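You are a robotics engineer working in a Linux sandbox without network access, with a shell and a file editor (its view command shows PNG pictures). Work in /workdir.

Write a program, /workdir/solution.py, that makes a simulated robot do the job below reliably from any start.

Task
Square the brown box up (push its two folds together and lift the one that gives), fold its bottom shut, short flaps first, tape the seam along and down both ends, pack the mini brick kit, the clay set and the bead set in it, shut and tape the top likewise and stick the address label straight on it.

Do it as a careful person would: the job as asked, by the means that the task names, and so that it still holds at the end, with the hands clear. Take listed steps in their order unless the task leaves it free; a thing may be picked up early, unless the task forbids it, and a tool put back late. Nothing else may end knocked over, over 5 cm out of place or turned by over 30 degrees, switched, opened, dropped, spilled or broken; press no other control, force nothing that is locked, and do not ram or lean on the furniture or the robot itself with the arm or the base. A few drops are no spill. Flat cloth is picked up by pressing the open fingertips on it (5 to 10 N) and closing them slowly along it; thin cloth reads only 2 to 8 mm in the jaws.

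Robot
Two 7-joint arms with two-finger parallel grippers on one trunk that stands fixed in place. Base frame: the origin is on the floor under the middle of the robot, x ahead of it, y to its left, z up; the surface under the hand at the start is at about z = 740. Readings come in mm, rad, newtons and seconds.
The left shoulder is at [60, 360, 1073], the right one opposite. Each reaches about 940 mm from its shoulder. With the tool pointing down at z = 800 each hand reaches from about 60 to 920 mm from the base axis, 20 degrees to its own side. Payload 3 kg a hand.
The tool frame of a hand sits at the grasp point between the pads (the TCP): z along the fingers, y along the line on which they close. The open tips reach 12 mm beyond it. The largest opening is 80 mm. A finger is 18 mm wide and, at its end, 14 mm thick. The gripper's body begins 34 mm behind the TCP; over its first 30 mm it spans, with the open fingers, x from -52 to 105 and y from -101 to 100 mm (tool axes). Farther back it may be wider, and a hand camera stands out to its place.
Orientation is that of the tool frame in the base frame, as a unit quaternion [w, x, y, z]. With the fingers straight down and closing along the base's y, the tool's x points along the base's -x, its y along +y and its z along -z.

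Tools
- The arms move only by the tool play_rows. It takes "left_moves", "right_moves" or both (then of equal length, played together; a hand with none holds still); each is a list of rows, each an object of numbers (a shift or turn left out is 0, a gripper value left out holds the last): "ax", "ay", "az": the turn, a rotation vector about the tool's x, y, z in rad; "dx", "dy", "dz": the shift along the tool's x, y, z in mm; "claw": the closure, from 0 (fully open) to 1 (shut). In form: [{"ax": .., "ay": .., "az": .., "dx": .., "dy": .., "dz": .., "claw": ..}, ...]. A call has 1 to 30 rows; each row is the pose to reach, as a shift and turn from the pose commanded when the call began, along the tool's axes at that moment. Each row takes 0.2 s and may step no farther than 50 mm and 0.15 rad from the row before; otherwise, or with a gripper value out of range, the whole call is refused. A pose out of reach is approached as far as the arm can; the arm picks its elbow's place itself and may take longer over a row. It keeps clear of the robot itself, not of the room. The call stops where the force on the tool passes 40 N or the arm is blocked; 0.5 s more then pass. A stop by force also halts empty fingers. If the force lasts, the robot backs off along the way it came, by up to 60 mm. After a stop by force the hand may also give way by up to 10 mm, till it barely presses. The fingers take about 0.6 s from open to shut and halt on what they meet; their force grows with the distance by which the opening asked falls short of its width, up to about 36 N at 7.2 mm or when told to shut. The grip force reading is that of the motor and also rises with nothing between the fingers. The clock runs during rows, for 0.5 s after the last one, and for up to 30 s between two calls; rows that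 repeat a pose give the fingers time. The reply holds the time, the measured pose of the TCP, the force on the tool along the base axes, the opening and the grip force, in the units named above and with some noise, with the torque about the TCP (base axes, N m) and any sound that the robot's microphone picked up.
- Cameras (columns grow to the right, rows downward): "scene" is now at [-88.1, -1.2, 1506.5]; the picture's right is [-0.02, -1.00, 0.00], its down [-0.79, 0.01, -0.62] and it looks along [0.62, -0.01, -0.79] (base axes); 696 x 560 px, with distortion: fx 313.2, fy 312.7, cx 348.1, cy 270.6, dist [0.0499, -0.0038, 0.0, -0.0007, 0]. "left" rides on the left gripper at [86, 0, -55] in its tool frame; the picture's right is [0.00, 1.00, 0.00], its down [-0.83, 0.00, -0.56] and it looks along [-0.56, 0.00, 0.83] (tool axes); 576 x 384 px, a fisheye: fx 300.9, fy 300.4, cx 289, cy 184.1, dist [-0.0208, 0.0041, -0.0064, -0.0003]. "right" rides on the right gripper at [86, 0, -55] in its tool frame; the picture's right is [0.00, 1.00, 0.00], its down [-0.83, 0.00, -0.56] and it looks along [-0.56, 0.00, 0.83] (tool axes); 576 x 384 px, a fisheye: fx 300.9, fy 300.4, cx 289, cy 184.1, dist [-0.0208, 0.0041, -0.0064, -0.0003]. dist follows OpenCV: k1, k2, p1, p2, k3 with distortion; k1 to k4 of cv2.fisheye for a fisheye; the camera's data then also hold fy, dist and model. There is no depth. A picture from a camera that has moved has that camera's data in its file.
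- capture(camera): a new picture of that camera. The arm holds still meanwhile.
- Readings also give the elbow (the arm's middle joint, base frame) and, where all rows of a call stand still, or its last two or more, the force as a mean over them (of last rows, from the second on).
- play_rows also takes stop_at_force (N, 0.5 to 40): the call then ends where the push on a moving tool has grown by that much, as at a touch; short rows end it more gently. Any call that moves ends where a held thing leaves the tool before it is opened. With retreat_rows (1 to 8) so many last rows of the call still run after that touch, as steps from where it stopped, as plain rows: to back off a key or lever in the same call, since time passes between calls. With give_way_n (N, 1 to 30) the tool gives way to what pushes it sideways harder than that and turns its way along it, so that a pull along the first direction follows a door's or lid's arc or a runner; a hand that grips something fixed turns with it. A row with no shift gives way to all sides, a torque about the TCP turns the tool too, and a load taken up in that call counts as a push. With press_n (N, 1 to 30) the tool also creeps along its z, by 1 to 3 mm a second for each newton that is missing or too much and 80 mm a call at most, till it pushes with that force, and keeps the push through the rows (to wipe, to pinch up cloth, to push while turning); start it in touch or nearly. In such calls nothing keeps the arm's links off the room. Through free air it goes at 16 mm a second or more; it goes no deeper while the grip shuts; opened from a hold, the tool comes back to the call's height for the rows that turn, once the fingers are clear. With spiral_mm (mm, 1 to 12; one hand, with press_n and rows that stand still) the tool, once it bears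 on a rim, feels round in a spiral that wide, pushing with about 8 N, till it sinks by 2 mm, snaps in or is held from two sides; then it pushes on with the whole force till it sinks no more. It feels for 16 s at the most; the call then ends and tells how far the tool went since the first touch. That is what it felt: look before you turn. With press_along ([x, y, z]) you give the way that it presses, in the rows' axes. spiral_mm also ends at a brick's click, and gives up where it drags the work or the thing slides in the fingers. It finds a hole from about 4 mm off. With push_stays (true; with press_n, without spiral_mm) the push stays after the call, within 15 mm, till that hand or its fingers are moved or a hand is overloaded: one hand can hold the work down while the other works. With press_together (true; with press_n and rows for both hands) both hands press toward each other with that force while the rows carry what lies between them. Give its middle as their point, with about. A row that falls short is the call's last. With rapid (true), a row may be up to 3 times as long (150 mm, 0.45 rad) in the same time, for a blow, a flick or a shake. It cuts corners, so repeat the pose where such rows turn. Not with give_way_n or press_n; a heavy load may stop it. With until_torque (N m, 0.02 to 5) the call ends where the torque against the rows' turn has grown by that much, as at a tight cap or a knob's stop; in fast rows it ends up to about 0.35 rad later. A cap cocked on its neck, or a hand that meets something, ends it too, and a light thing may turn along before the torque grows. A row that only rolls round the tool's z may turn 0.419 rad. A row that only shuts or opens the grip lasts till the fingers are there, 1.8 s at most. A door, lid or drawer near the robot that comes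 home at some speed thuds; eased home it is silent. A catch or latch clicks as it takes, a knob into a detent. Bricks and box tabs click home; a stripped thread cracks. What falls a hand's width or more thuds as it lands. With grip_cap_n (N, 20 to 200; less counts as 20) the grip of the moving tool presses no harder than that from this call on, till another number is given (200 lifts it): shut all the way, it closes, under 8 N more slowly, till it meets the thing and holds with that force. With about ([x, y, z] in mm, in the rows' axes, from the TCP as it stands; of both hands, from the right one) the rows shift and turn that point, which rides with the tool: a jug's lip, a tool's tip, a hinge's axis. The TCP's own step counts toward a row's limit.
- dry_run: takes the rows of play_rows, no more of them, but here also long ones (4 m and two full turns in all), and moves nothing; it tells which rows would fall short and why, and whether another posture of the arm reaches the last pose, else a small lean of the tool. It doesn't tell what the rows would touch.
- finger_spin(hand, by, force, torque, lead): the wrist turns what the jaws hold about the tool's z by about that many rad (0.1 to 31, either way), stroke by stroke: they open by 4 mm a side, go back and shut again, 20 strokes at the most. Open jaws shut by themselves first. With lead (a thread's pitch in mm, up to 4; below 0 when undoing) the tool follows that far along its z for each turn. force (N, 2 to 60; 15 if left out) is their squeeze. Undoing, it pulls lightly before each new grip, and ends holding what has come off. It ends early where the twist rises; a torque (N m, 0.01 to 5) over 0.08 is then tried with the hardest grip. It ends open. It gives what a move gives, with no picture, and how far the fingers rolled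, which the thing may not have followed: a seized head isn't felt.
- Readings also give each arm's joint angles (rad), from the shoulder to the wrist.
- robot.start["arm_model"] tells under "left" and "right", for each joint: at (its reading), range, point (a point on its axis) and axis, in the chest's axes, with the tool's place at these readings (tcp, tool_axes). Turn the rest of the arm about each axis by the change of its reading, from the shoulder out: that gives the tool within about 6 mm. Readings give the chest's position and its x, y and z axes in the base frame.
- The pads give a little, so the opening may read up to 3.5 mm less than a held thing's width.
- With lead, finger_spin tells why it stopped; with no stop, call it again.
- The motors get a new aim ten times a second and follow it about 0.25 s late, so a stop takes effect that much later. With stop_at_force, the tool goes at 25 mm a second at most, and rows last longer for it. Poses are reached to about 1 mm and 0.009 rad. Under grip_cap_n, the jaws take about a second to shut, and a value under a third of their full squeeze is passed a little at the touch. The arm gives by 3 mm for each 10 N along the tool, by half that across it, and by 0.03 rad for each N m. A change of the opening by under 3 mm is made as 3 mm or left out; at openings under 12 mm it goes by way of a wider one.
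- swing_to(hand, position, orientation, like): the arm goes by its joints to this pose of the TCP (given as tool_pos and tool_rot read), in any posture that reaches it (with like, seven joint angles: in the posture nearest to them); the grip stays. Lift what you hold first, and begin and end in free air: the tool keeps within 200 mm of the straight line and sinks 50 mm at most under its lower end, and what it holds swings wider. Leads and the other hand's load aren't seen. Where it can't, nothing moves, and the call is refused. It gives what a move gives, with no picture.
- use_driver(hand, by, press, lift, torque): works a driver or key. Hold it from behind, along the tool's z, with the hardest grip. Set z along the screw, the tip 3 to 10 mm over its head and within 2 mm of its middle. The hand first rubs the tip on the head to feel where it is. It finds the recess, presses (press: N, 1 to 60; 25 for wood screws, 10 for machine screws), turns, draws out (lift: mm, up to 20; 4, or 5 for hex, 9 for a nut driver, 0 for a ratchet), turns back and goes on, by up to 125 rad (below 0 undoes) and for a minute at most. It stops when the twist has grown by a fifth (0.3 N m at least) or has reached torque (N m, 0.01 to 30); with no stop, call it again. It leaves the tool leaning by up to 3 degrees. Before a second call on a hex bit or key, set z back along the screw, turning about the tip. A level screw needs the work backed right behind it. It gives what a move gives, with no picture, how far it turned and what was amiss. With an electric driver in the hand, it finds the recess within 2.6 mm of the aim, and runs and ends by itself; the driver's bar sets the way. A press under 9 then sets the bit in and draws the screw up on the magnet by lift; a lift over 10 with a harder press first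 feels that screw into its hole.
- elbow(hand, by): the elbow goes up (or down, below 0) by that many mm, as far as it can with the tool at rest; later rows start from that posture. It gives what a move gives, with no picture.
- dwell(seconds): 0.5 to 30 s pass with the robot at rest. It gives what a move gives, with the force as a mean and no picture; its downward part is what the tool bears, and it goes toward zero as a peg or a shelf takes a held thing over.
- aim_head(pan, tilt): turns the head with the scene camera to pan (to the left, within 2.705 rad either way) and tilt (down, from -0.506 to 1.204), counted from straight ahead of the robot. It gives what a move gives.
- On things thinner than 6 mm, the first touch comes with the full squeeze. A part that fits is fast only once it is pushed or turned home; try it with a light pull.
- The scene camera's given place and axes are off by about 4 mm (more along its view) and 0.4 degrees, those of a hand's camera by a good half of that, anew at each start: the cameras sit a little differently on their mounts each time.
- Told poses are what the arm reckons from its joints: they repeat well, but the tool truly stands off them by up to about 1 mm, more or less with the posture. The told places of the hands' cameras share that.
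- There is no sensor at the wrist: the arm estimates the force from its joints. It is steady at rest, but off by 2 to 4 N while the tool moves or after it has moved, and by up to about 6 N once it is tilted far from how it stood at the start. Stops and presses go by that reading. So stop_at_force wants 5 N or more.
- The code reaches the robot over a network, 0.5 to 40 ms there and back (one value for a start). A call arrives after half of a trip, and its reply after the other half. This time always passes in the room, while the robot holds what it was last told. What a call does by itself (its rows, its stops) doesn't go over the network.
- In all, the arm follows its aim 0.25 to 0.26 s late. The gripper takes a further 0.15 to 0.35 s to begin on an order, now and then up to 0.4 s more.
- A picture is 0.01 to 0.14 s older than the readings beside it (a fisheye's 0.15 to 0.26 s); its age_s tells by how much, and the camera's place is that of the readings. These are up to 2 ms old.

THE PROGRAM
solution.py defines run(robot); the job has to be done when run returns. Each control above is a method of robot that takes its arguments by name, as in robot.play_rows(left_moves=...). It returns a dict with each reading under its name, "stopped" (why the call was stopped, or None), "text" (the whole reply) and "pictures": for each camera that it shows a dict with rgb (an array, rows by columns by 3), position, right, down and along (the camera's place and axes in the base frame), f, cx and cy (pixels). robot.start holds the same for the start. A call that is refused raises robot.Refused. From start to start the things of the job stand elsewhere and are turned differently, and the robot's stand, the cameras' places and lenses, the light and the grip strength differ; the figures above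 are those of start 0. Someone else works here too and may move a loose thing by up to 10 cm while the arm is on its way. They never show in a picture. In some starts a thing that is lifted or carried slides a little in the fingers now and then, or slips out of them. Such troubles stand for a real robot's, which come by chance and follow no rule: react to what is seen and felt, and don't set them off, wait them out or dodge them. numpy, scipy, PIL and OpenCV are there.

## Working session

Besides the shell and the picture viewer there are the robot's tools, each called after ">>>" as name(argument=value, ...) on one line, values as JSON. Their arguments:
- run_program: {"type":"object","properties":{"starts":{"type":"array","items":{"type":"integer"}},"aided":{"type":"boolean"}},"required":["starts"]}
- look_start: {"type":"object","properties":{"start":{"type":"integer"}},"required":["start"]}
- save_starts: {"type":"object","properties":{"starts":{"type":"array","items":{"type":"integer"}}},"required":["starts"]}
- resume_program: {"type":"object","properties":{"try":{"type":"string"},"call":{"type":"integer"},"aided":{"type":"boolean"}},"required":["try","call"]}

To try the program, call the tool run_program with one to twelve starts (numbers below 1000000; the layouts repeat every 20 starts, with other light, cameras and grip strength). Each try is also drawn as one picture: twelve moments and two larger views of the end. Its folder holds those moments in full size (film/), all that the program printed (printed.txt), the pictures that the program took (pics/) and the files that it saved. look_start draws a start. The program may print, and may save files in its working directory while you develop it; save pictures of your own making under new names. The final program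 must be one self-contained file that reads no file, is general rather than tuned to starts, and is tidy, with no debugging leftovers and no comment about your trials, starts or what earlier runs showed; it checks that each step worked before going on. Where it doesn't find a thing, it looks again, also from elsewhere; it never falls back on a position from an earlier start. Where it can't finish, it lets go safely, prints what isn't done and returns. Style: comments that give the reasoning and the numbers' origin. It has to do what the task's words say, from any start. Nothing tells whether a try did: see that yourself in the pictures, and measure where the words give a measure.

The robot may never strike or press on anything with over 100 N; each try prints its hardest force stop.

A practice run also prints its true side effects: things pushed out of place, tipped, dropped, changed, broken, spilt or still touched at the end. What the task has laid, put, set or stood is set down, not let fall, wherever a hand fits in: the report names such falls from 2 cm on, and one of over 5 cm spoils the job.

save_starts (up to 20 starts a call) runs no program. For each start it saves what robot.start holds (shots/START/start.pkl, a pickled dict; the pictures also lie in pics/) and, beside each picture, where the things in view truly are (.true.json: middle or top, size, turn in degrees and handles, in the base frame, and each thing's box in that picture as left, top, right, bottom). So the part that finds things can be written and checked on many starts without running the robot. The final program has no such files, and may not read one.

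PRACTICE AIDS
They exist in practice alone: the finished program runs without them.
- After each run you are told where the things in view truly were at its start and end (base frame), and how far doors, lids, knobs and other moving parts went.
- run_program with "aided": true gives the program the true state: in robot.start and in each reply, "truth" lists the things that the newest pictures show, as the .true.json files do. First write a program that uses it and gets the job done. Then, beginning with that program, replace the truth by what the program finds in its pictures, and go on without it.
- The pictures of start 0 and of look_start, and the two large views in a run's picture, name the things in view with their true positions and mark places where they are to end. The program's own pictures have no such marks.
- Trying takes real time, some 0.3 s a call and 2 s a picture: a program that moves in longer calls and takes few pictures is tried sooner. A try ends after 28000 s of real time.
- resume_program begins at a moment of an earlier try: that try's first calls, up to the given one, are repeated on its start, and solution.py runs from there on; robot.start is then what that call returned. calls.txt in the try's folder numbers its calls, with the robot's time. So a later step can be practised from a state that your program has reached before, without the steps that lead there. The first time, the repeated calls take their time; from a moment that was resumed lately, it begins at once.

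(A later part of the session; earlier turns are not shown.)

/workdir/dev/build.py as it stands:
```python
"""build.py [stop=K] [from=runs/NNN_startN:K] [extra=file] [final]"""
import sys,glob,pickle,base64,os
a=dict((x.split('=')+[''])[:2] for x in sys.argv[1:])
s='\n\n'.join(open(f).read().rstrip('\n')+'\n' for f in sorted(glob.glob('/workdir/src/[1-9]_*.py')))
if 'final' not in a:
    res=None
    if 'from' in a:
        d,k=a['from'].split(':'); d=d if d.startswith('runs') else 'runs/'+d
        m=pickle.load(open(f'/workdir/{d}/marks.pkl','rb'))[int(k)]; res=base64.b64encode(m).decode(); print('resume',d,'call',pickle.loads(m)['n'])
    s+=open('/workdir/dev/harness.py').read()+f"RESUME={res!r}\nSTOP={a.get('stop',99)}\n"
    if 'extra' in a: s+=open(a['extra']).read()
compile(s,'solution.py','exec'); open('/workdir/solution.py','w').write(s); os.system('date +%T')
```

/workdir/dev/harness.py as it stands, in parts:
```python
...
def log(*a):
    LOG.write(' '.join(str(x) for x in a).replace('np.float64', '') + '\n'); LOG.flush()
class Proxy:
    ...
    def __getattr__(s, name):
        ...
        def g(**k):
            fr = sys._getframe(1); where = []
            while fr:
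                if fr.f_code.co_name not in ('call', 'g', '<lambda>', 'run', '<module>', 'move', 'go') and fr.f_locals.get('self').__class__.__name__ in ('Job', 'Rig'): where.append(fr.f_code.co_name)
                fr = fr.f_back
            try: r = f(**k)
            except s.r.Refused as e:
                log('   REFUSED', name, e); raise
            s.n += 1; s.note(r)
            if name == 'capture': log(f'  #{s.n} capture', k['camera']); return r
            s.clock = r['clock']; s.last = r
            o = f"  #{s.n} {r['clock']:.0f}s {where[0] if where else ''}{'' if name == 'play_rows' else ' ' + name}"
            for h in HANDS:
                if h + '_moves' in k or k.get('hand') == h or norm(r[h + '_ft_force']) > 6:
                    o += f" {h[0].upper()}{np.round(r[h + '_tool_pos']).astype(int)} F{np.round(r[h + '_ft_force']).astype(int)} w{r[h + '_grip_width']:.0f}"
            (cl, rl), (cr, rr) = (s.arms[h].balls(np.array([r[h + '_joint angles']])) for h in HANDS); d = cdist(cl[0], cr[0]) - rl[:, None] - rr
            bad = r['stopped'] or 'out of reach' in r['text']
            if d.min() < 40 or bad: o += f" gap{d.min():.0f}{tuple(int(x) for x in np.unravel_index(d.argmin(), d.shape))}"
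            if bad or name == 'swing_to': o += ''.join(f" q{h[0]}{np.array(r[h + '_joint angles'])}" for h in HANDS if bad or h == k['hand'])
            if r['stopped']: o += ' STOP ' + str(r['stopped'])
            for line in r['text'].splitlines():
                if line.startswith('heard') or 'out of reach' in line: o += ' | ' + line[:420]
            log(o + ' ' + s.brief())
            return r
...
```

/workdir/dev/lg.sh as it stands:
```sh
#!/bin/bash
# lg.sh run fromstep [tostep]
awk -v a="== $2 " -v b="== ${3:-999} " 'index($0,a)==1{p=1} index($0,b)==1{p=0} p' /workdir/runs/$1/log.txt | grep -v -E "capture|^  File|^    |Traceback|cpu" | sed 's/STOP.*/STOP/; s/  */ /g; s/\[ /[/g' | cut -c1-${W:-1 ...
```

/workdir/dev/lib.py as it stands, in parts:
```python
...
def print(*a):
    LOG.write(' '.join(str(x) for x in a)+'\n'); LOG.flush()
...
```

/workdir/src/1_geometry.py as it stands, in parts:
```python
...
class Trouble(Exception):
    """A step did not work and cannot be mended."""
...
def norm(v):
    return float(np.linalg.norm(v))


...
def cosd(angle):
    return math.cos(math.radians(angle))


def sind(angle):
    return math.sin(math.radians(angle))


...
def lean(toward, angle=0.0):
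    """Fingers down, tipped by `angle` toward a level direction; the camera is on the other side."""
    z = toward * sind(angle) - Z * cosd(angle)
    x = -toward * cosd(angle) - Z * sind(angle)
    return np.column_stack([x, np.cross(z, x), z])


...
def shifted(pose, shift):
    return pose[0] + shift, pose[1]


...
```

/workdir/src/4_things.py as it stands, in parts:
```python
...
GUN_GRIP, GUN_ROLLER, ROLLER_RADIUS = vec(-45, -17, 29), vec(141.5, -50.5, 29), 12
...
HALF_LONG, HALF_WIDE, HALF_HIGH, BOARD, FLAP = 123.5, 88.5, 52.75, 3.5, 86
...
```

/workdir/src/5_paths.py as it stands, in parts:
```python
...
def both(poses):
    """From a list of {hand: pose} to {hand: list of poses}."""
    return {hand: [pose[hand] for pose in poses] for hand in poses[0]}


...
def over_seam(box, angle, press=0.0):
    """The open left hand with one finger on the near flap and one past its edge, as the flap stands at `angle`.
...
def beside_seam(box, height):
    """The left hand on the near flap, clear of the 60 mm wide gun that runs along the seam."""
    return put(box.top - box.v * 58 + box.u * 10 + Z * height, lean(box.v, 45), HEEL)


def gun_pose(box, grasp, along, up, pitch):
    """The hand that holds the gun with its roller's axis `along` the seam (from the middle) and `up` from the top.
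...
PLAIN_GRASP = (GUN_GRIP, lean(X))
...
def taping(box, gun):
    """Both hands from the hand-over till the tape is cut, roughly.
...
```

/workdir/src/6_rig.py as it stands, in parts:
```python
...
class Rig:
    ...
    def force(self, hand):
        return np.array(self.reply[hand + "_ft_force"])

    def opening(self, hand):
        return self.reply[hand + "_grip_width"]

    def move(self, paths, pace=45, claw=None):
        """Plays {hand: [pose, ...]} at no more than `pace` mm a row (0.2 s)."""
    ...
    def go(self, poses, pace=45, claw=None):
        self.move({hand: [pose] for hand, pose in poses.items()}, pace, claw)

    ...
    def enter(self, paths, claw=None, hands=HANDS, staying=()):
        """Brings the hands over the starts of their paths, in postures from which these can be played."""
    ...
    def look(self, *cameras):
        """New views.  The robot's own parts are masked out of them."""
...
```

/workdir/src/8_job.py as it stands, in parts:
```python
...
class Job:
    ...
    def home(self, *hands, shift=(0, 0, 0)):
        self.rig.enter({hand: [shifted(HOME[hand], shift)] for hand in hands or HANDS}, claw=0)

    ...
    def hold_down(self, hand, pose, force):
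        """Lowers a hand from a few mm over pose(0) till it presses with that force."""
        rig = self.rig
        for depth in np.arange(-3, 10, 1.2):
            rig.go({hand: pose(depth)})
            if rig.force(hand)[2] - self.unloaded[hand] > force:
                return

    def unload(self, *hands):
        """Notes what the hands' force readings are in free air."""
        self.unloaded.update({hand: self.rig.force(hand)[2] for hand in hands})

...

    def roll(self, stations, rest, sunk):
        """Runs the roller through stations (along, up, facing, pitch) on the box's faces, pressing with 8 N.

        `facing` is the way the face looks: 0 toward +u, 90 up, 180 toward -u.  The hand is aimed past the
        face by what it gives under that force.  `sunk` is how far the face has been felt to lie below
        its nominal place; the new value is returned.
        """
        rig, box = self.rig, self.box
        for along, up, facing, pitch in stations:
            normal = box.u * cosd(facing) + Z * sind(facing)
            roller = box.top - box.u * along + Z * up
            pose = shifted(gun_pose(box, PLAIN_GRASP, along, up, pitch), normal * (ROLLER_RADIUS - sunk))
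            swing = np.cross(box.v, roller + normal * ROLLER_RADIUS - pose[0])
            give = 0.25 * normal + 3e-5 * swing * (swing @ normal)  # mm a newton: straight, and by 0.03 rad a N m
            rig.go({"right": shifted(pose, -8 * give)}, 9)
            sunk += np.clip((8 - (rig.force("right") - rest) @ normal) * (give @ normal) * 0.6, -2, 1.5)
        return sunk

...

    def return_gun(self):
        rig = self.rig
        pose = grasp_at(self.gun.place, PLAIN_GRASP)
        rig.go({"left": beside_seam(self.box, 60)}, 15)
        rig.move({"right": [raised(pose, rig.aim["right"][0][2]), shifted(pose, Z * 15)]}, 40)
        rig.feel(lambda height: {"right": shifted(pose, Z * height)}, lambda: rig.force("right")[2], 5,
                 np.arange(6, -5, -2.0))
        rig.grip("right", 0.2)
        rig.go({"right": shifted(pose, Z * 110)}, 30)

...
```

View /workdir/m.png

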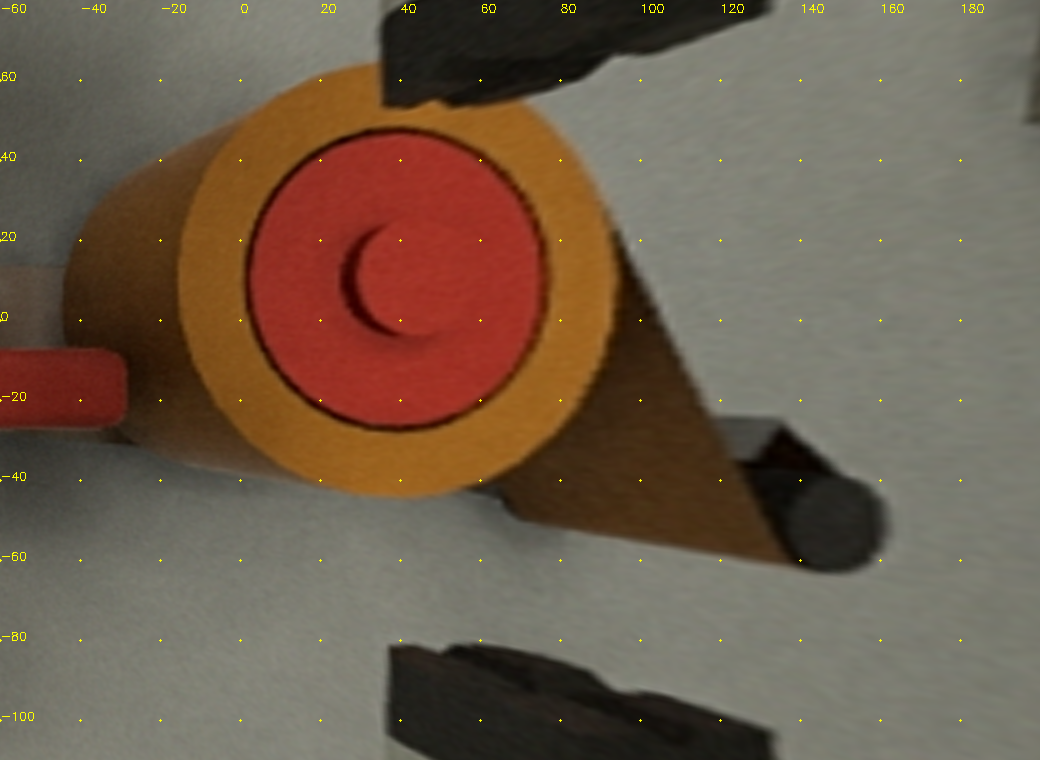

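```bash
cd /workdir; grep -l -i "snap" runs/*/printed.txt runs/*/log.txt 2>/dev/null; for f in $(grep -l -i "snap" runs/*/printed.txt runs/*/log.txt 2>/dev/null); do echo $f; grep -n -i -B6 -A3 snap $f | cut -c1-200 | head -40; done | head -90
```

```text
runs/018_start7/log.txt
runs/018_start7/log.txt
4-corner 90 F [ 0.2  0.4 -0.1] L [-0.6  2.4 24.6] tq [-0.11 -0.08 -0.19] w 22.0 err [0.2 0.4 2.1]
5-a -110 b 11.0 F [ 0.1  0.3 -0.7] L [ 0.7  3.5 23.5] tq [ 0.02 -0.15 -0.05] w 22.0 err [0.7 0.5 2.5]
6-a -80 b 9.0 F [ 1.3 -0.1  1.1] L [ 0.8  3.2 23.8] tq [ 0.03  0.1  -0.08] w 22.0 err [0.5 0.5 3. ]
7-a -50 b 7.2 F [ 0.8 -1.2  1.2] L [ 0.8  3.8 24. ] tq [-0.01  0.11 -0.1 ] w 22.0 err [0.9 1.3 3.9]
8-[9] t=202.1  | l p[ 519  100 1040] F[-0.4 -2.  -0.2] w80.1 | r p[ 474 -274 1122] F[-0.3  0.  -4.7] w22.0
9-      box [389.0, -160.0, 876.0] -90.0 90 bbf=90 bw=92 fbf=90 ftf=1 lbf=98 ltf=-1 lw=88 rbf=96 rw=88
10:   # 11 ['heard: snap, rip, rip']
11-a 0 b 5.5 F [-0.8  1.6  1.9] L [-0.1  0.3  0.6] tq [-0.06 -0.09 -0.18] w 22.0 err [-0.5  0.8  6.7]
12-   # 12 ['heard: rip, rip']
13-a 50 b 4.0 F [ 0.7 -0.6  8.6] L [ 0.  -0.7  2.2] tq [-0.44  0.21 -0.22] w 22.0 err [ 0.3 -1.   8.2]
```

```bash
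cd /workdir; cat dev/crop.py dev/mont.py; python - <<'E'
import cv2
a=cv2.imread('/workdir/runs/027_start7/film/10_227s.png'); b=cv2.imread('/workdir/runs/027_start7/film/11_230s.png'); print(a.shape)
import numpy as np
cv2.imwrite('/workdir/m.png',np.hstack([cv2.resize(i[130:290,360:560],None,fx=3.5,fy=3.5,interpolation=cv2.INTER_CUBIC) for i in (a,b)]))
E
```

```text
import sys,cv2,numpy as np
# crop.py x0 y0 x1 y1 scale cols files
x0,y0,x1,y1=map(int,sys.argv[1:5]); sc=float(sys.argv[5]); cols=int(sys.argv[6]); ims=[]
for f in sys.argv[7:]:
    im=cv2.resize(cv2.imread(f)[y0:y1,x0:x1],None,fx=sc,fy=sc,interpolation=cv2.INTER_CUBIC); im=(255*(im/255.)**.8).astype(np.uint8)
    cv2.putText(im,f.split('/')[-1],(3,14),0,.5,(0,255,255),1); ims.append(im)
while len(ims)%cols: ims.append(np.zeros_like(ims[0]))
cv2.imwrite('/workdir/m.png',np.vstack([np.hstack(ims[i:i+cols]) for i in range(0,len(ims),cols)]))
import sys,cv2,numpy as np
# mont.py out cols scale [rot] files...
out,cols,sc=sys.argv[1],int(sys.argv[2]),float(sys.argv[3]); fs=sys.argv[4:]
rot=fs[0]=='rot'
if rot: fs=fs[1:]
ims=[]
for f in fs:
    im=cv2.imread(f)
    if rot: im=im[::-1,::-1].copy()
    im=cv2.resize(im,None,fx=sc,fy=sc,interpolation=cv2.INTER_CUBIC if sc>1 else cv2.INTER_AREA)
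    cv2.putText(im,f.split('/')[-1],(3,14),0,.5,(0,255,255),1); ims.append(im)
H=max(i.shape[0] for i in ims);W=max(i.shape[1] for i in ims)
ims=[np.pad(i,((0,H-i.shape[0]),(0,W-i.shape[1]),(0,0))) for i in ims]
while len(ims)%cols: ims.append(np.zeros_like(ims[0]))
cv2.imwrite(out,np.vstack([np.hstack(ims[i:i+cols]) for i in range(0,len(ims),cols)]))
(400, 640, 3)
```

View /workdir/m.png

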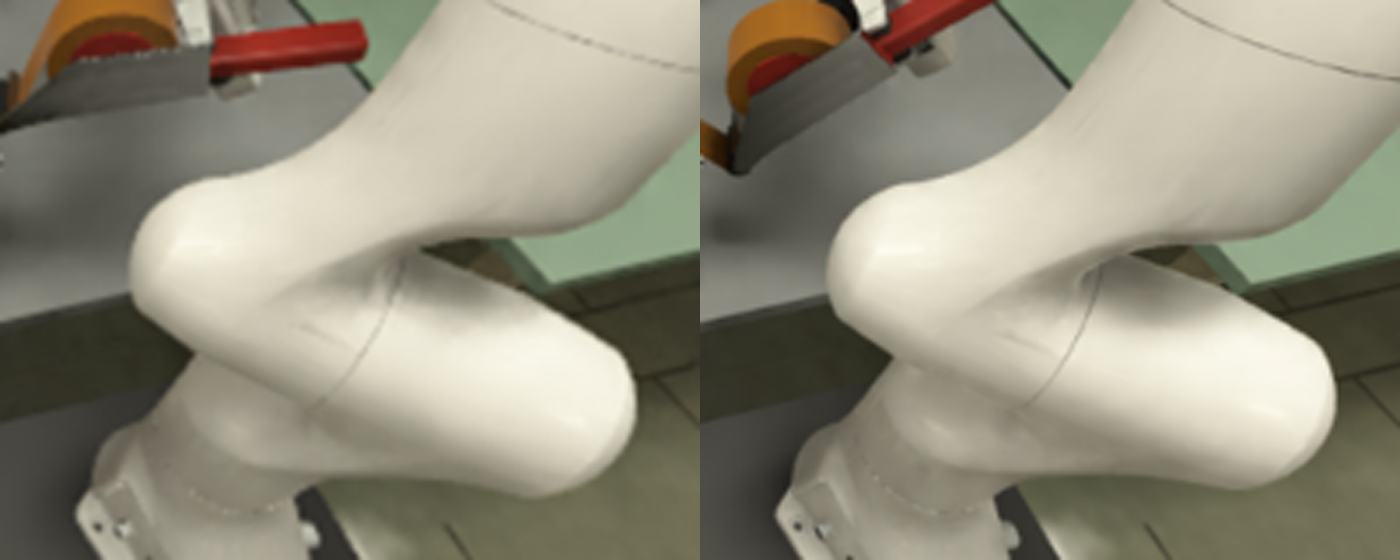

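```bash
cd /workdir; python dev/crop.py 270 70 450 200 3.6 2 runs/027_start7/film/10_227s.png runs/027_start7/film/11_230s.png; cp m.png m2.png; cat runs/018_start7/log.txt | cut -c1-160 | tail -8;  cat runs/019_start7/log.txt | cut -c1-160 | tail -32; ls runs/01[5-9]_start7/pics | head -60
```

```text
[15] t=212.0  | l p[558 330 991] F[ 0.3 -0.3  2.9] w80.1 | r p[ 473  -56 1118] F[ 0.7 -2.1  8.1] w22.0
      box [391.0, -160.0, 876.0] -90.0 90 bbf=90 bw=92 fbf=90 ftf=1 lbf=98 ltf=-1 lw=88 rbf=96 rtf=1 rw=88
      q [-0.64 -0.03  0.61  2.33  0.47  0.9  -1.91] [-0.93 -0.86  1.61  1.98  2.84 -0.59 -2.29]
   SHORT right [   0.9 -131.4   40.6] 0.3655087880949706 [-0.937, -0.876, 1.621, 1.97, 2.829, -0.586, -2.292]
   # 16 ['right hand out of reach, approached as far as the arm can: row 2 (row 2: joint 5, 6 at its end (1 is at the sh']
corner 20 F [ 1.1  0.3 14.7] L [ 0.1 -0.4  2. ] tq [-0.93  0.18 -0.21] w 22.0 err [0. 0. 0.]
   SHORT right [   1.4 -133.6   45.2] 0.3805105190286173 [-0.949, -0.876, 1.639, 1.957, 2.822, -0.593, -2.299]
   # 17 ['right hand out of reach, approached as far as the arm can: row 2 (row 2: joint 5, 6 at its end (1 is at the sh']
   SHORT left [-66.2   0.6  75.4] 0.17378631826113636 [0.522, 1.318, 1.333, 0.41, -1.183, 1.763, -2.203]
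   SHORT right [48.  -0.  76.6] 0.12976816790755785 [0.546, -0.805, 0.099, 2.985, -0.009, 0.85, 0.621]
   # 14 ['left hand out of reach, approached as far as the arm can: row 3 (row 3: the arm is stretched; short by 18.0 mm']
outside L [-0.3 -2.6  1.5] R [-0.4 -1.2  0.3] [377.0, -184.0, 876.0] b=-86 f=-89 l=-0 r=0 81.1
   SHORT left [-29.8   1.5  56.5] 0.16777514690307127 [0.51, 1.311, 1.307, 0.433, -1.148, 1.754, -2.196]
   SHORT right [10.1  0.4 52.9] 0.11564849003111574 [0.471, -0.81, 0.204, 3.005, 0.082, 0.819, 0.565]
   # 15 ['left hand out of reach, approached as far as the arm can: row 1 (row 1: the arm is stretched; short by 5.0 mm ']
back -85 L [-2.5 -0.9  1.2] R [-0.9 -0.5  0.5] [377.0, -184.0, 876.0] b=-86 f=-89 l=-0 r=0 81.1
   SHORT left [-20.6   1.7  33.7] 0.16778610863200347 [0.508, 1.311, 1.306, 0.433, -1.147, 1.756, -2.196]
   SHORT right [ 0.6 -0.4 23.9] 0.09164135630485702 [0.471, -0.813, 0.216, 3.03, 0.079, 0.778, 0.576]
   # 16 ['left hand out of reach, approached as far as the arm can: row 1 (row 1: the arm is stretched; short by 7.0 mm ']
back -65 L [-2.9 -1.   0.2] R [-0.3 -0.6  0.7] [377.0, -184.0, 876.0] b=-86 f=-89 l=-0 r=0 81.1
   SHORT left [-6.   2.5 15. ] 0.15780141011180523 [0.545, 1.293, 1.173, 0.386, -1.021, 1.749, -2.224]
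   # 17 ['left hand out of reach, approached as far as the arm can: row 1 (row 1: the arm is stretched; short by 6.0 mm ']
back -45 L [ 0.  -1.7  0.5] R [-0.7 -0.2  0.2] [377.0, -184.0, 876.0] b=-86 f=-89 l=-0 r=0 81.1
   SHORT left [12.4  2.5  5.7] 0.15170318393288826 [0.552, 1.274, 1.093, 0.387, -0.934, 1.742, -2.229]
   SHORT right [-23.1   0.1  -2.9] 0.06759091460286408 [0.295, -0.813, 0.417, 3.011, 0.271, 0.754, 0.428]
   # 18 ['left hand out of reach, approached as far as the arm can: row 1 (row 1: the arm is stretched; short by 3.0 mm ']
back -25 L [-0.6 -1.1 -0.2] R [-1.9 -0.3 -0.3] [377.0, -184.0, 876.0] b=-86 f=-89 l=-0 r=0 81.1
back 0 L [-1.2 -0.8  0.2] R [-1.4 -1.2 -1. ] [377.0, -184.0, 876.0] b=-86 f=-89 l=-0 r=0 81.1
back 25 L [-0.5 -2.7  1.2] R [-1.4 -0.4  0.6] [377.0, -184.0, 876.0] b=-86 f=-89 l=-0 r=0 81.1
   SHORT left [-31.8  -0.4  -3.2] 0.008321551176174669 [0.536, 1.269, 1.073, 0.424, -0.784, 1.81, -2.197]
   SHORT right [27.3  0.3 -2.3] 0.007422827678454746 [0.216, -0.702, 0.424, 2.967, 0.225, 0.611, 0.405]
   # 21 ['left hand out of reach, approached as far as the arm can: row 4 (row 4: the arm is stretched; short by 5.0 mm ']
   rest L [-1.5 -0.6  0.9] R [ 0.  -0.8 -0.9] [377.0, -184.0, 876.0] b=-86 f=-89 l=-0 r=0 81.1
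   # 25 ['stopped in row 16 (left hand): the force on the tool passed its limit at 40 N (the readings are from after the']
short L [-2.3  2.1  3.7] R [-1.1 -0.4  5.3] [382.0, -185.0, 876.0] b=-86 f=-89 l=77 r=78 82.5
rest L [ 0.2 -1.2  0.9] R [-0.1 -0.8 -0.8] [376.0, -187.0, 876.0] b=-85 f=-89 l=40 r=40 82.5
   # 27 ['stopped in row 7 (left hand): the force on the tool passed its limit at 44 N (the readings are from after the ']
held L [-0.5  0.5  7.3] R [-0.9 -1.   5.3] [381.0, -189.0, 876.0] b=-85 f=-89 l=80 r=80 83.2
rest L [-0.6 -1.7  0.3] R [-0.8 -0.3 -1.1] [376.0, -189.0, 876.0] b=-85 f=-89 l=46 r=46 83.3
later L [-0.3 -1.4 -0.1] R [-1.  -1.1 -0.1] [376.0, -189.0, 876.0] b=-85 f=-89 l=46 r=46 83.3
runs/015_start7/pics:
089_scene.json
089_scene.png
090_scene.json
090_scene.png
108_scene.json
108_scene.png
124_scene.json
124_scene.png

runs/016_start7/pics:
131_scene.json
131_scene.png
142_scene.json
142_scene.png
161_scene.json
161_scene.png
163_scene.json
163_scene.png
164_left.json
164_left.png
165_right.json
165_right.png

runs/017_start7/pics:
165_scene.json
165_scene.png
175_scene.json
175_scene.png
180_scene.json
180_scene.png
187_scene.json
187_scene.png

runs/018_start7/pics:
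193_scene.json
193_scene.png
199_scene.json
199_scene.png

runs/019_start7/pics:
090_scene.json
090_scene.png
091_scene.json
091_scene.png
106_scene.json
106_scene.png
127_scene.json
127_scene.png
```

View /workdir/m2.png

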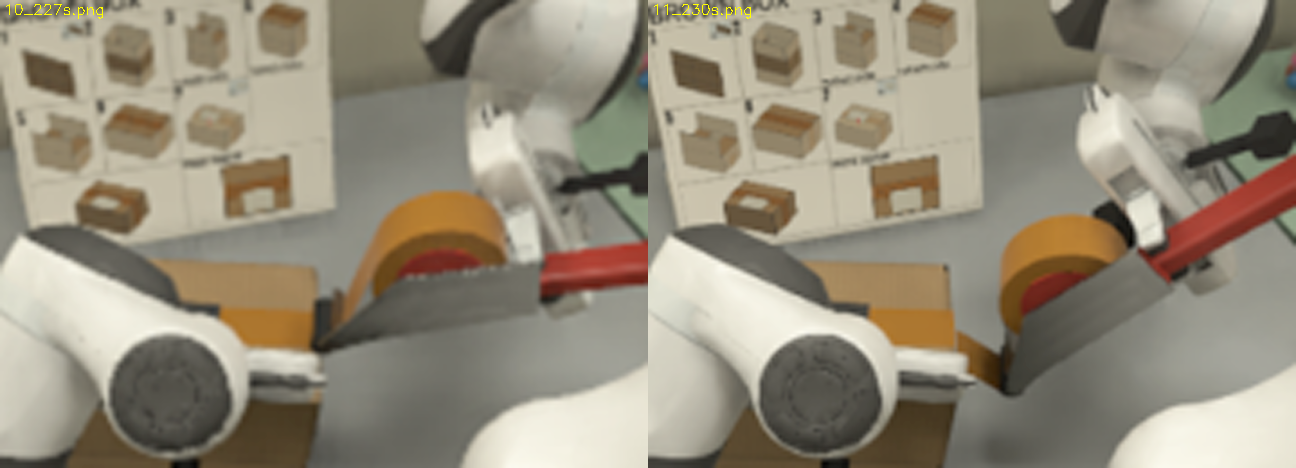

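```bash
cd /workdir; python - <<'E'
p='src/8_job.py'; s=open(p).read()
a=s.index('    def roll(self'); b=s.index('    def return_gun')
s=s[:a]+'''    def roller(self, along, up, facing, pitch, depth):
        """The gun's roller on the point (along, up) of a face, the hand aimed `depth` mm past it.

        `facing` is the way the face looks: 0 toward +u, 90 up, 180 toward -u.
        """
        normal = self.box.u * cosd(facing) + Z * sind(facing)
        return {"right": shifted(gun_pose(self.box, PLAIN_GRASP, along, up, pitch), normal * (ROLLER_RADIUS - depth))}

    def roller_push(self, facing):
        return (self.rig.force("right") - self.rest) @ (self.box.u * cosd(facing) + Z * sind(facing))

    def roll(self, stations, facing, start):
        """Feels for a face from the depth `start` on, then rolls through stations (along, up, pitch) with 7 N.

        The hand gives by 0.25 mm a newton, and by 1.1 mm more when the push is across the 190 mm long gun.
        """
        rig, depth = self.rig, start

        def give(pitch):
            return 0.25 + 1.1 * cosd(pitch + facing - 80) ** 2

        along, up, pitch = stations[0]
        for _ in range(14):
            rig.go(self.roller(along, up, facing, pitch, depth), 9)
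            if self.roller_push(facing) > 5.5:
                break
            depth += max(1.2, 2 * give(pitch))
        else:
            raise Trouble("the tape gun did not meet the box")
        touch = depth - give(pitch) * self.roller_push(facing)
        for along, up, pitch in stations:
            depth = touch + 7 * give(pitch)
            rig.go(self.roller(along, up, facing, pitch, depth), 9)
            touch += np.clip((7 - self.roller_push(facing)) * give(pitch) * 0.5, -2, 1.2)
        return touch

    def start_tape(self):
        """Lays the tape up the first end and far enough along the seam to hold the flaps."""
        rig = self.rig
        rig.move({"right": taping(self.box, self.gun.place)["right"][3:5]}, 40)
        rig.move(both([self.roller(-HALF_LONG, -55, 0, 92, depth) for depth in (-30, -10)]), 25)
        self.rest = rig.force("right")
        touch = self.roll([(-HALF_LONG, up, 92) for up in (-55, -42, -29, -16, -4)], 0, -6)
        # Pressed round the corner, the roller would catch on the ends of the long flaps.
        rig.move(both([self.roller(-HALF_LONG, -3, 0, 92, touch)]
                      + [self.roller(touch - HALF_LONG, 0, facing, 92 - facing / 10, -1) for facing in (10, 35, 62, 90)]), 6)
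        self.touch = self.roll([(along, 0, 80) for along in (-116, -100, -82, -64)], 90, -0.5)

    def make_way(self):
        """The tape holds the flaps now, so the left hand moves off the seam and only keeps the box in place."""
        rig, box = self.rig, self.box
        rig.move({"left": [over_seam(box, 90, -12), beside_seam(box, 18), beside_seam(box, 8)]}, 12)
        self.unload("left")
        self.hold_down("left", lambda depth: beside_seam(box, -depth), 16)

    def finish_tape(self):
        rig = self.rig
        touch = self.roll([(along, 0, np.interp(along, (-64, 118), (80, 40))) for along in np.linspace(-64, 118, 11)],
                          90, self.touch + 1)
        rig.move(both([self.roller(HALF_LONG, -touch, facing, 40 - (facing - 90) / 6, -depth)
                       for facing, depth in ((90, 0), (115, 1), (145, 3), (180, 4))] + [self.roller(HALF_LONG, -10, 180, 25, -4)]), 6)
        self.rest = rig.force("right")
        self.touch = self.roll([(HALF_LONG, up, 25) for up in (-10, -22, -34, -46, -58)], 180, -2)

    def cut_tape(self):
        rig, box = self.rig, self.box
        rig.sounds = ""
        for pitch in range(30, 66, 5):
            rig.go(self.roller(HALF_LONG, -58, 180, pitch, self.touch + 4))
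            if "snap" in rig.sounds or self.roller_push(180) > 12:
                break
        for depth in range(-5, -46, -8):
            rig.go(self.roller(HALF_LONG, -58, 180, pitch, depth))
        rig.go({"right": gun_pose(box, PLAIN_GRASP, 180, 80, 55)}, 15)

'''+s[b:]
open(p,'w').write(s)
p='dev/harness.py'; s=open(p).read()
s=s.replace('''w{r[h + '_grip_width']:.0f}"
''','''w{r[h + '_grip_width']:.0f}"
                    if norm(r[h + '_wrist_torque']) > .45: o += f" T{np.array(r[h + '_wrist_torque'])}"
''')
open(p,'w').write(s)
E
cat > dev/x2.py <<'E'
def after(job,P):
    rig=job.rig; box=job.box
    try:
        rig.look('scene')
        job.home('left'); 
        if rig.opening('right')>40:
            job.home('right'); rig.look('scene')
            rig.enter({'left':[(box.top+box.u*260+Z*30,lean(-box.u,35))],'right':[(box.top-box.u*260+Z*30,lean(box.u,35))]},0)
            rig.go({'left':(box.top+box.u*230+Z*10,lean(-box.u,35)),'right':(box.top-box.u*230+Z*10,lean(box.u,35))})
            rig.look('left','right')
    except Exception as e: log(traceback.format_exc())
E
python dev/build.py from=026_start7:9 stop=14 extra=dev/x2.py
```

```text
21:25:29
resume runs/026_start7 call 123
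```

>>> resume_program(try="runs/026_start7", call=123)

```text
start 7: the program ran to its end; ended at 270 s after 90 calls; force stops 0; side effects: none; picture: runs/028_start7/film.png
truly, at the start (base frame, mm): brown box middle [470.0, -155.0, 742.0], turned -90.0 degrees; mini brick kit middle [314.0, 197.0, 760.0], turned 87.0 degrees; brown box inside top [425.0, -155.0, 828.0], turned -90.0 degrees; clay set middle [426.0, 196.0, 760.0], turned -67.0 degrees; bead set middle [692.0, -53.0, 757.0], turned 8.0 degrees; address label middle [570.0, 120.0, 815.0], turned -90.0 degrees; label feeder middle [596.0, 120.0, 777.0], turned -90.0 degrees; brown box back top flap middle [564.0, -325.0, 752.0], turned to 0.0 degrees (shut 90.0, open 0.0); brown box front top flap middle [564.0, -155.0, 742.0], turned to 0.0 degrees (shut 90.0, open 0.0); brown box left top flap middle [560.0, -120.0, 749.0], turned to 0.0 degrees (shut 90.0, open 0.0); brown box back wall middle [470.0, -325.0, 752.0], turned to 178.0 degrees (shut 90.0, open 0.0); brown box left wall middle [470.0, -120.0, 749.0], turned to 2.0 degrees (shut 90.0, open 0.0); brown box back bottom flap middle [376.0, -325.0, 752.0], turned to 0.0 degrees (shut 90.0, open 0.0); brown box front bottom flap middle [376.0, -155.0, 742.0], turned to 0.0 degrees (shut 90.0, open 0.0); brown box left bottom flap middle [380.0, -120.0, 749.0], turned to 0.0 degrees (shut 90.0, open 0.0); box leaflet middle [869.0, -260.0, 873.0], turned -90.0 degrees
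truly, at the end (base frame, mm): brown box middle [353.0, -158.0, 876.0], turned -111.0 degrees; mini brick kit middle [314.0, 197.0, 760.0], turned 87.0 degrees; clay set middle [426.0, 196.0, 760.0], turned -67.0 degrees; bead set middle [692.0, -53.0, 757.0], turned 8.0 degrees; address label middle [570.0, 120.0, 815.0], turned -90.0 degrees; brown box left wall middle [478.0, -76.0, 876.0], turned to 89.8 degrees (shut 90.0, open 0.0); brown box right wall middle [390.0, -303.0, 876.0], turned to 89.8 degrees (shut 90.0, open 0.0); brown box left bottom flap middle [462.0, -116.0, 920.0], turned to 94.0 degrees (shut 90.0, open 0.0); brown box right bottom flap middle [405.0, -263.0, 920.0], turned to 93.7 degrees (shut 90.0, open 0.0); brown box left top flap middle [478.0, -76.0, 787.0], turned to -0.0 degrees (shut 90.0, open 0.0); brown box right top flap middle [389.0, -303.0, 787.0], turned to -0.0 degrees (shut 90.0, open 0.0); label feeder middle [596.0, 120.0, 777.0], turned -90.0 degrees; brown box front bottom flap middle [393.0, -173.0, 927.0], turned to 90.5 degrees (shut 90.0, open 0.0); brown box back bottom flap middle [474.0, -205.0, 927.0], turned to 90.1 degrees (shut 90.0, open 0.0); brown box back wall middle [515.0, -221.0, 876.0], turned to 90.2 degrees (shut 90.0, open 0.0); brown box front top flap middle [352.0, -157.0, 783.0], turned to -0.7 degrees (shut 90.0, open 0.0)
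truly, parts that move: brown box back top flap turns from 90 (shut) to 0 (open) degrees: 0 at the start, 0 to 2.3 on the way, 1.6 at the end; brown box front top flap turns from 90 (shut) to 0 (open) degrees: 0 at the start, -1.1 to 0 on the way, -0.7 at the end; brown box left top flap turns from 90 (shut) to 0 (open) degrees: 0 at the start, 0 to 0 on the way, -0 at the end; brown box back wall turns from 90 (shut) to 0 (open) degrees: 178 at the start, 90.2 to 178 on the way, 90.2 at the end; brown box left wall turns from 90 (shut) to 0 (open) degrees: 2 at the start, 2 to 89.8 on the way, 89.8 at the end; brown box back bottom flap turns from 90 (shut) to 0 (open) degrees: 0 at the start, 0 to 90.5 on the way, 90.1 at the end; brown box front bottom flap turns from 90 (shut) to 0 (open) degrees: 0 at the start, 0 to 90.5 on the way, 90.5 at the end; brown box left bottom flap turns from 90 (shut) to 0 (open) degrees: 0 at the start, 0 to 94 on the way, 94 at the end
reached 14 at 253s
```

```bash
cd /workdir; W=220 dev/lg.sh 028_start7 9 14 | sed 's/ t-0.*//; s/w80//; s/w22//; s/L\[[^]]*\] //' | grep -v hold_down; ls runs/028_start7/pics/*.png; python dev/mont.py m.png 2 1.1 $(ls runs/028_start7/pics/*.png | tail -4)
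```

```text
== 9 tape the bottom's first end (call 123, 167s)
 #124 173s start_tape F[1 3 18]  T[-0.3 0.3 -0.2] R[510 10 1225] F[0 -2 -6]  T[0.3 0.2 -0.5] box[352 -159 876] y-112 w89 b94,94,90,90
 #125 175s start_tape F[1 2 18]  R[498 -20 1059] F[-1 -1 -7]  T[0.3 0.3 -0.4] 
 #126 176s roll F[1 1 18]  R[498 -24 1059] F[0 0 -7]  T[0.3 0.3 -0.4] 
 #127 177s roll F[0 2 18]  R[496 -27 1059] F[-1 -1 -7]  T[0.3 0.3 -0.5] 
 #128 177s roll F[1 1 18]  R[495 -29 1059] F[0 0 -7]  T[0.4 0.3 -0.5] 
 #129 178s roll F[1 1 18]  R[494 -31 1059] F[0 2 -7]  T[0.8 0.1 -0.5] 
 #130 179s roll F[1 1 18]  R[493 -33 1059] F[1 4 -8]  T[1.1 0.1 -0.6] 
 #131 180s roll F[1 1 18]  R[493 -34 1059] F[1 5 -8]  T[1.2 0. -0.6] 
 #132 180s roll F[1 1 18]  R[492 -37 1059] F[2 6 -7]  T[1.4 -0.1 -0.5] 
 #133 181s roll F[1 0 17]  R[492 -37 1072] F[3 4 -9]  T[1.3 0. -0.6] | heard: rip 
 #134 182s roll F[1 0 17]  R[492 -37 1085] F[1 4 -10]  T[1.4 -0.1 -0.7] 
 #135 183s roll F[0 1 18]  R[491 -38 1098] F[0 5 -8]  T[1.2 0.1 -0.6] | heard: rip 
 #136 184s roll F[1 1 17]  R[491 -40 1110] F[2 5 -7]  T[1.4 -0.3 -0.5] 
 #137 187s start_tape F[0 1 18]  R[478 -72 1131] F[-2 1 -7]  T[0.2 0.3 -0.4] 
 #138 188s roll F[0 1 18]  R[472 -84 1131] F[-1 -1 -6]  T[0.3 0.4 -0.6] 
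 #139 188s roll F[1 1 17]  R[473 -84 1131] F[-1 -1 -1]  T[0.3 0.5 -0.6] | heard: rip 
 #140 189s roll F[1 1 17]  R[473 -84 1131] F[-1 -1 -1]  T[0.3 0.4 -0.6] 
 #141 190s roll F[1 1 17]  R[466 -99 1131] F[0 0 1]  T[0.4 0.1 -0.5] gap37(8, 16) | heard: rip 
 #142 191s roll F[1 1 17]  R[460 -115 1131] F[1 1 1]  T[0.4 0.4 -0.4] gap36(8, 16) 
 #143 192s roll F[0 1 18]  R[454 -131 1131] F[2 4 -2]  T[1. 0.2 -0.7] gap35(8, 16) | heard: rip 
== 10 make way for the tape gun (call 143, 192s)
 #144 195s make_way F[-2 -1 1] w79 | heard: rip 
== 11 tape the bottom's seam (call 155, 203s)
 #156 204s roll F[-2 0 18]  R[455 -132 1132] F[1 1 -2]  T[0.8 0. -0.7] 
 #157 204s roll F[-2 0 18]  R[455 -132 1132] F[1 1 -2]  T[0.8 0. -0.7] 
 #158 206s roll F[-2 0 18] w79 R[444 -161 1131] F[2 3 -3] w23 T[1.1 -0.2 -0.9] 
 #159 207s roll F[-1 0 18] w79 R[430 -192 1129] F[0 1 2]  T[0.5 -0. -0.4] 
 #160 208s roll F[-1 0 18]  R[419 -221 1127] F[-1 0 0]  T[0.7 0.3 -0.5] 
 #161 210s roll F[-1 0 18]  R[407 -249 1123] F[-1 0 0]  T[0.8 0.1 -0.5] 
 #162 211s roll F[-1 0 18]  R[396 -277 1119] F[0 0 -1]  T[0.6 0.1 -0.4] | heard: snap 
 #163 212s roll F[-1 0 18]  R[384 -306 1114] F[2 0 -1]  T[0.5 0. -0.3] 
 #164 213s roll F[-1 0 18]  R[374 -334 1107] F[0 0 0]  T[0.8 0.1 -0.3] 
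 #165 215s roll F[-1 0 18]  R[363 -362 1100] F[0 0 0]  T[0.7 0.1 -0.3] 
 #166 216s roll F[-1 0 18]  R[352 -388 1092] F[-1 -1 -2]  T[0.7 0.1 -0.6] 
 #167 217s roll F[-1 0 18]  R[341 -415 1084] F[-2 0 -2]  T[0.7 0.2 -0.3] 
 #168 221s finish_tape F[-1 0 18]  R[321 -467 1028] F[1 -1 -6]  T[0.1 0.2 -0.4] 
 #169 222s roll F[-1 0 18]  R[322 -465 1028] F[-2 0 -6]  T[-0. 0.1 -0.5] 
 #170 223s roll F[-1 0 18]  R[322 -464 1028] F[-1 0 -6]  T[-0. 0.1 -0.5] 
 #171 223s roll F[-1 0 18]  R[323 -463 1028] F[-2 -4 -6]  T[-0.3 0.3 -0.6] 
 #172 224s roll F[-1 0 18]  R[322 -462 1028] F[-3 -5 -6]  T[-0.4 0.4 -0.5] 
 #173 225s roll F[-1 1 18]  R[323 -462 1028] F[-3 -6 -6]  T[-0.5 0.4 -0.6] 
 #174 226s roll F[-1 0 18]  R[323 -462 1028] F[-2 -6 -8]  T[-0.3 0.5 -0.5] 
 #175 226s roll F[-1 1 19]  R[322 -461 1016] F[-3 -8 -6]  T[-0.5 0.3 -0.6] 
 #176 227s roll F[0 0 18]  R[323 -461 1004] F[-2 -5 -8]  T[-0.6 0.5 -0.6] 
 #177 228s roll F[-1 1 18]  R[323 -461 992] F[-3 -6 -6]  T[-0.5 0.4 -0.5] 
 #178 229s roll F[-1 1 18]  R[323 -461 980] F[-3 -7 -6]  T[-0.6 0.4 -0.6] 
== 12 cut the tape (call 178, 229s)
 #179 230s cut_tape F[-1 1 18]  R[327 -451 993] F[-3 -6 -7]  T[-0.5 0.5 -0.6] 
 #180 230s cut_tape F[-1 1 18]  R[331 -440 1006] F[-1 -6 -7]  T[-0.5 0.6 -0.6] 
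 #181 231s cut_tape F[-1 1 18]  R[336 -429 1016] F[-3 -6 -8]  T[-0.3 0.7 -0.7] 
 #182 232s cut_tape F[-1 1 19]  R[340 -417 1026] F[-3 -7 -6]  T[-0.4 0.5 -0.7] 
 #183 233s cut_tape F[-1 1 18]  R[345 -404 1036] F[-3 -8 -6]  T[-0.3 0.6 -0.5] 
 #184 233s cut_tape F[2 6 18]  R[350 -392 1044] F[-5 -12 -1]  T[-0.5 0.6 -0.8] 
 #185 234s cut_tape F[2 6 18]  R[348 -397 1043] F[0 0 -7]  T[0.1 0.4 -0.5] 
 #186 235s cut_tape F[2 6 18]  R[345 -405 1042] F[0 -1 -8]  T[0.2 0.4 -0.5] 
 #187 235s cut_tape F[2 6 18]  R[342 -413 1042] F[0 0 -6]  
 #188 236s cut_tape F[2 5 18]  R[340 -421 1042] F[-1 0 -7]  T[0.2 0.2 -0.5] 
 #189 237s cut_tape F[2 5 17]  R[336 -427 1042] F[-1 0 -8]  T[0.2 0.3 -0.4] 
 #190 238s cut_tape F[2 6 18]  R[333 -435 1042] F[0 0 -7]  T[0.1 0.2 -0.4] 
 #191 240s cut_tape F[2 5 17]  R[334 -435 1181] F[-1 -2 -8]  T[0.1 0.4 -0.6] 
== 13 put the tape gun back (call 191, 240s)
 #192 242s return_gun F[-1 0 1]  R[334 -435 1181] F[0 -2 -8]  T[0.1 0.4 -0.6] 
 #193 246s return_gun R[437 -620 785] F[-1 -1 -1]  T[-0.1 -0.4 -0.1] 
 #194 247s feel R[437 -619 777] F[0 0 2]  T[-0.1 -0.5 -0.1] 
 #195 248s feel R[437 -619 774] F[-2 0 1]  T[-0.2 -0.6 -0. ] 
 #196 249s feel R[437 -619 772] F[-2 -1 0]  T[-0.1 -0.7 0. ] 
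 #197 249s feel R[437 -620 770] F[-2 -1 1]  T[-0.1 -0.5 0.1] 
 #198 250s feel R[437 -619 769] F[0 -1 4]  
 #199 252s grip R[437 -620 769] F[0 0 0] w64 
 #200 253s return_gun R[436 -619 878] F[0 -2 0] w64 
 #202 254s enter F[1 1 0]  
 #203 256s swing swing_to F[0 -2 1]  ql[0.2 -0. 0.3 1.9 0.1 1.6 0.4] 
 #204 257s enter F[0 -2 2]  
 #205 259s enter R[436 -618 1130] F[1 -1 -1] w64 
 #206 260s enter R[500 -440 1130] F[0 -1 0]  
 #208 264s enter F[2 1 2]  
 #209 268s swing swing_to R[334 -434 1130] F[0 -2 -1]  qr[-1.5 -1.1 0.6 2.6 0.9 2. -2.4] 
 #210 269s enter F[-1 0 2]  R[334 -435 1130] F[0 -2 -2] w80 
 #211 270s F[0 1 2]  R[344 -406 938] F[1 -1 -1] w80 
== end (call 213, 270s)
runs/028_start7/pics/235_scene.png
runs/028_start7/pics/241_scene.png
runs/028_start7/pics/246_left.png
runs/028_start7/pics/247_right.png
```

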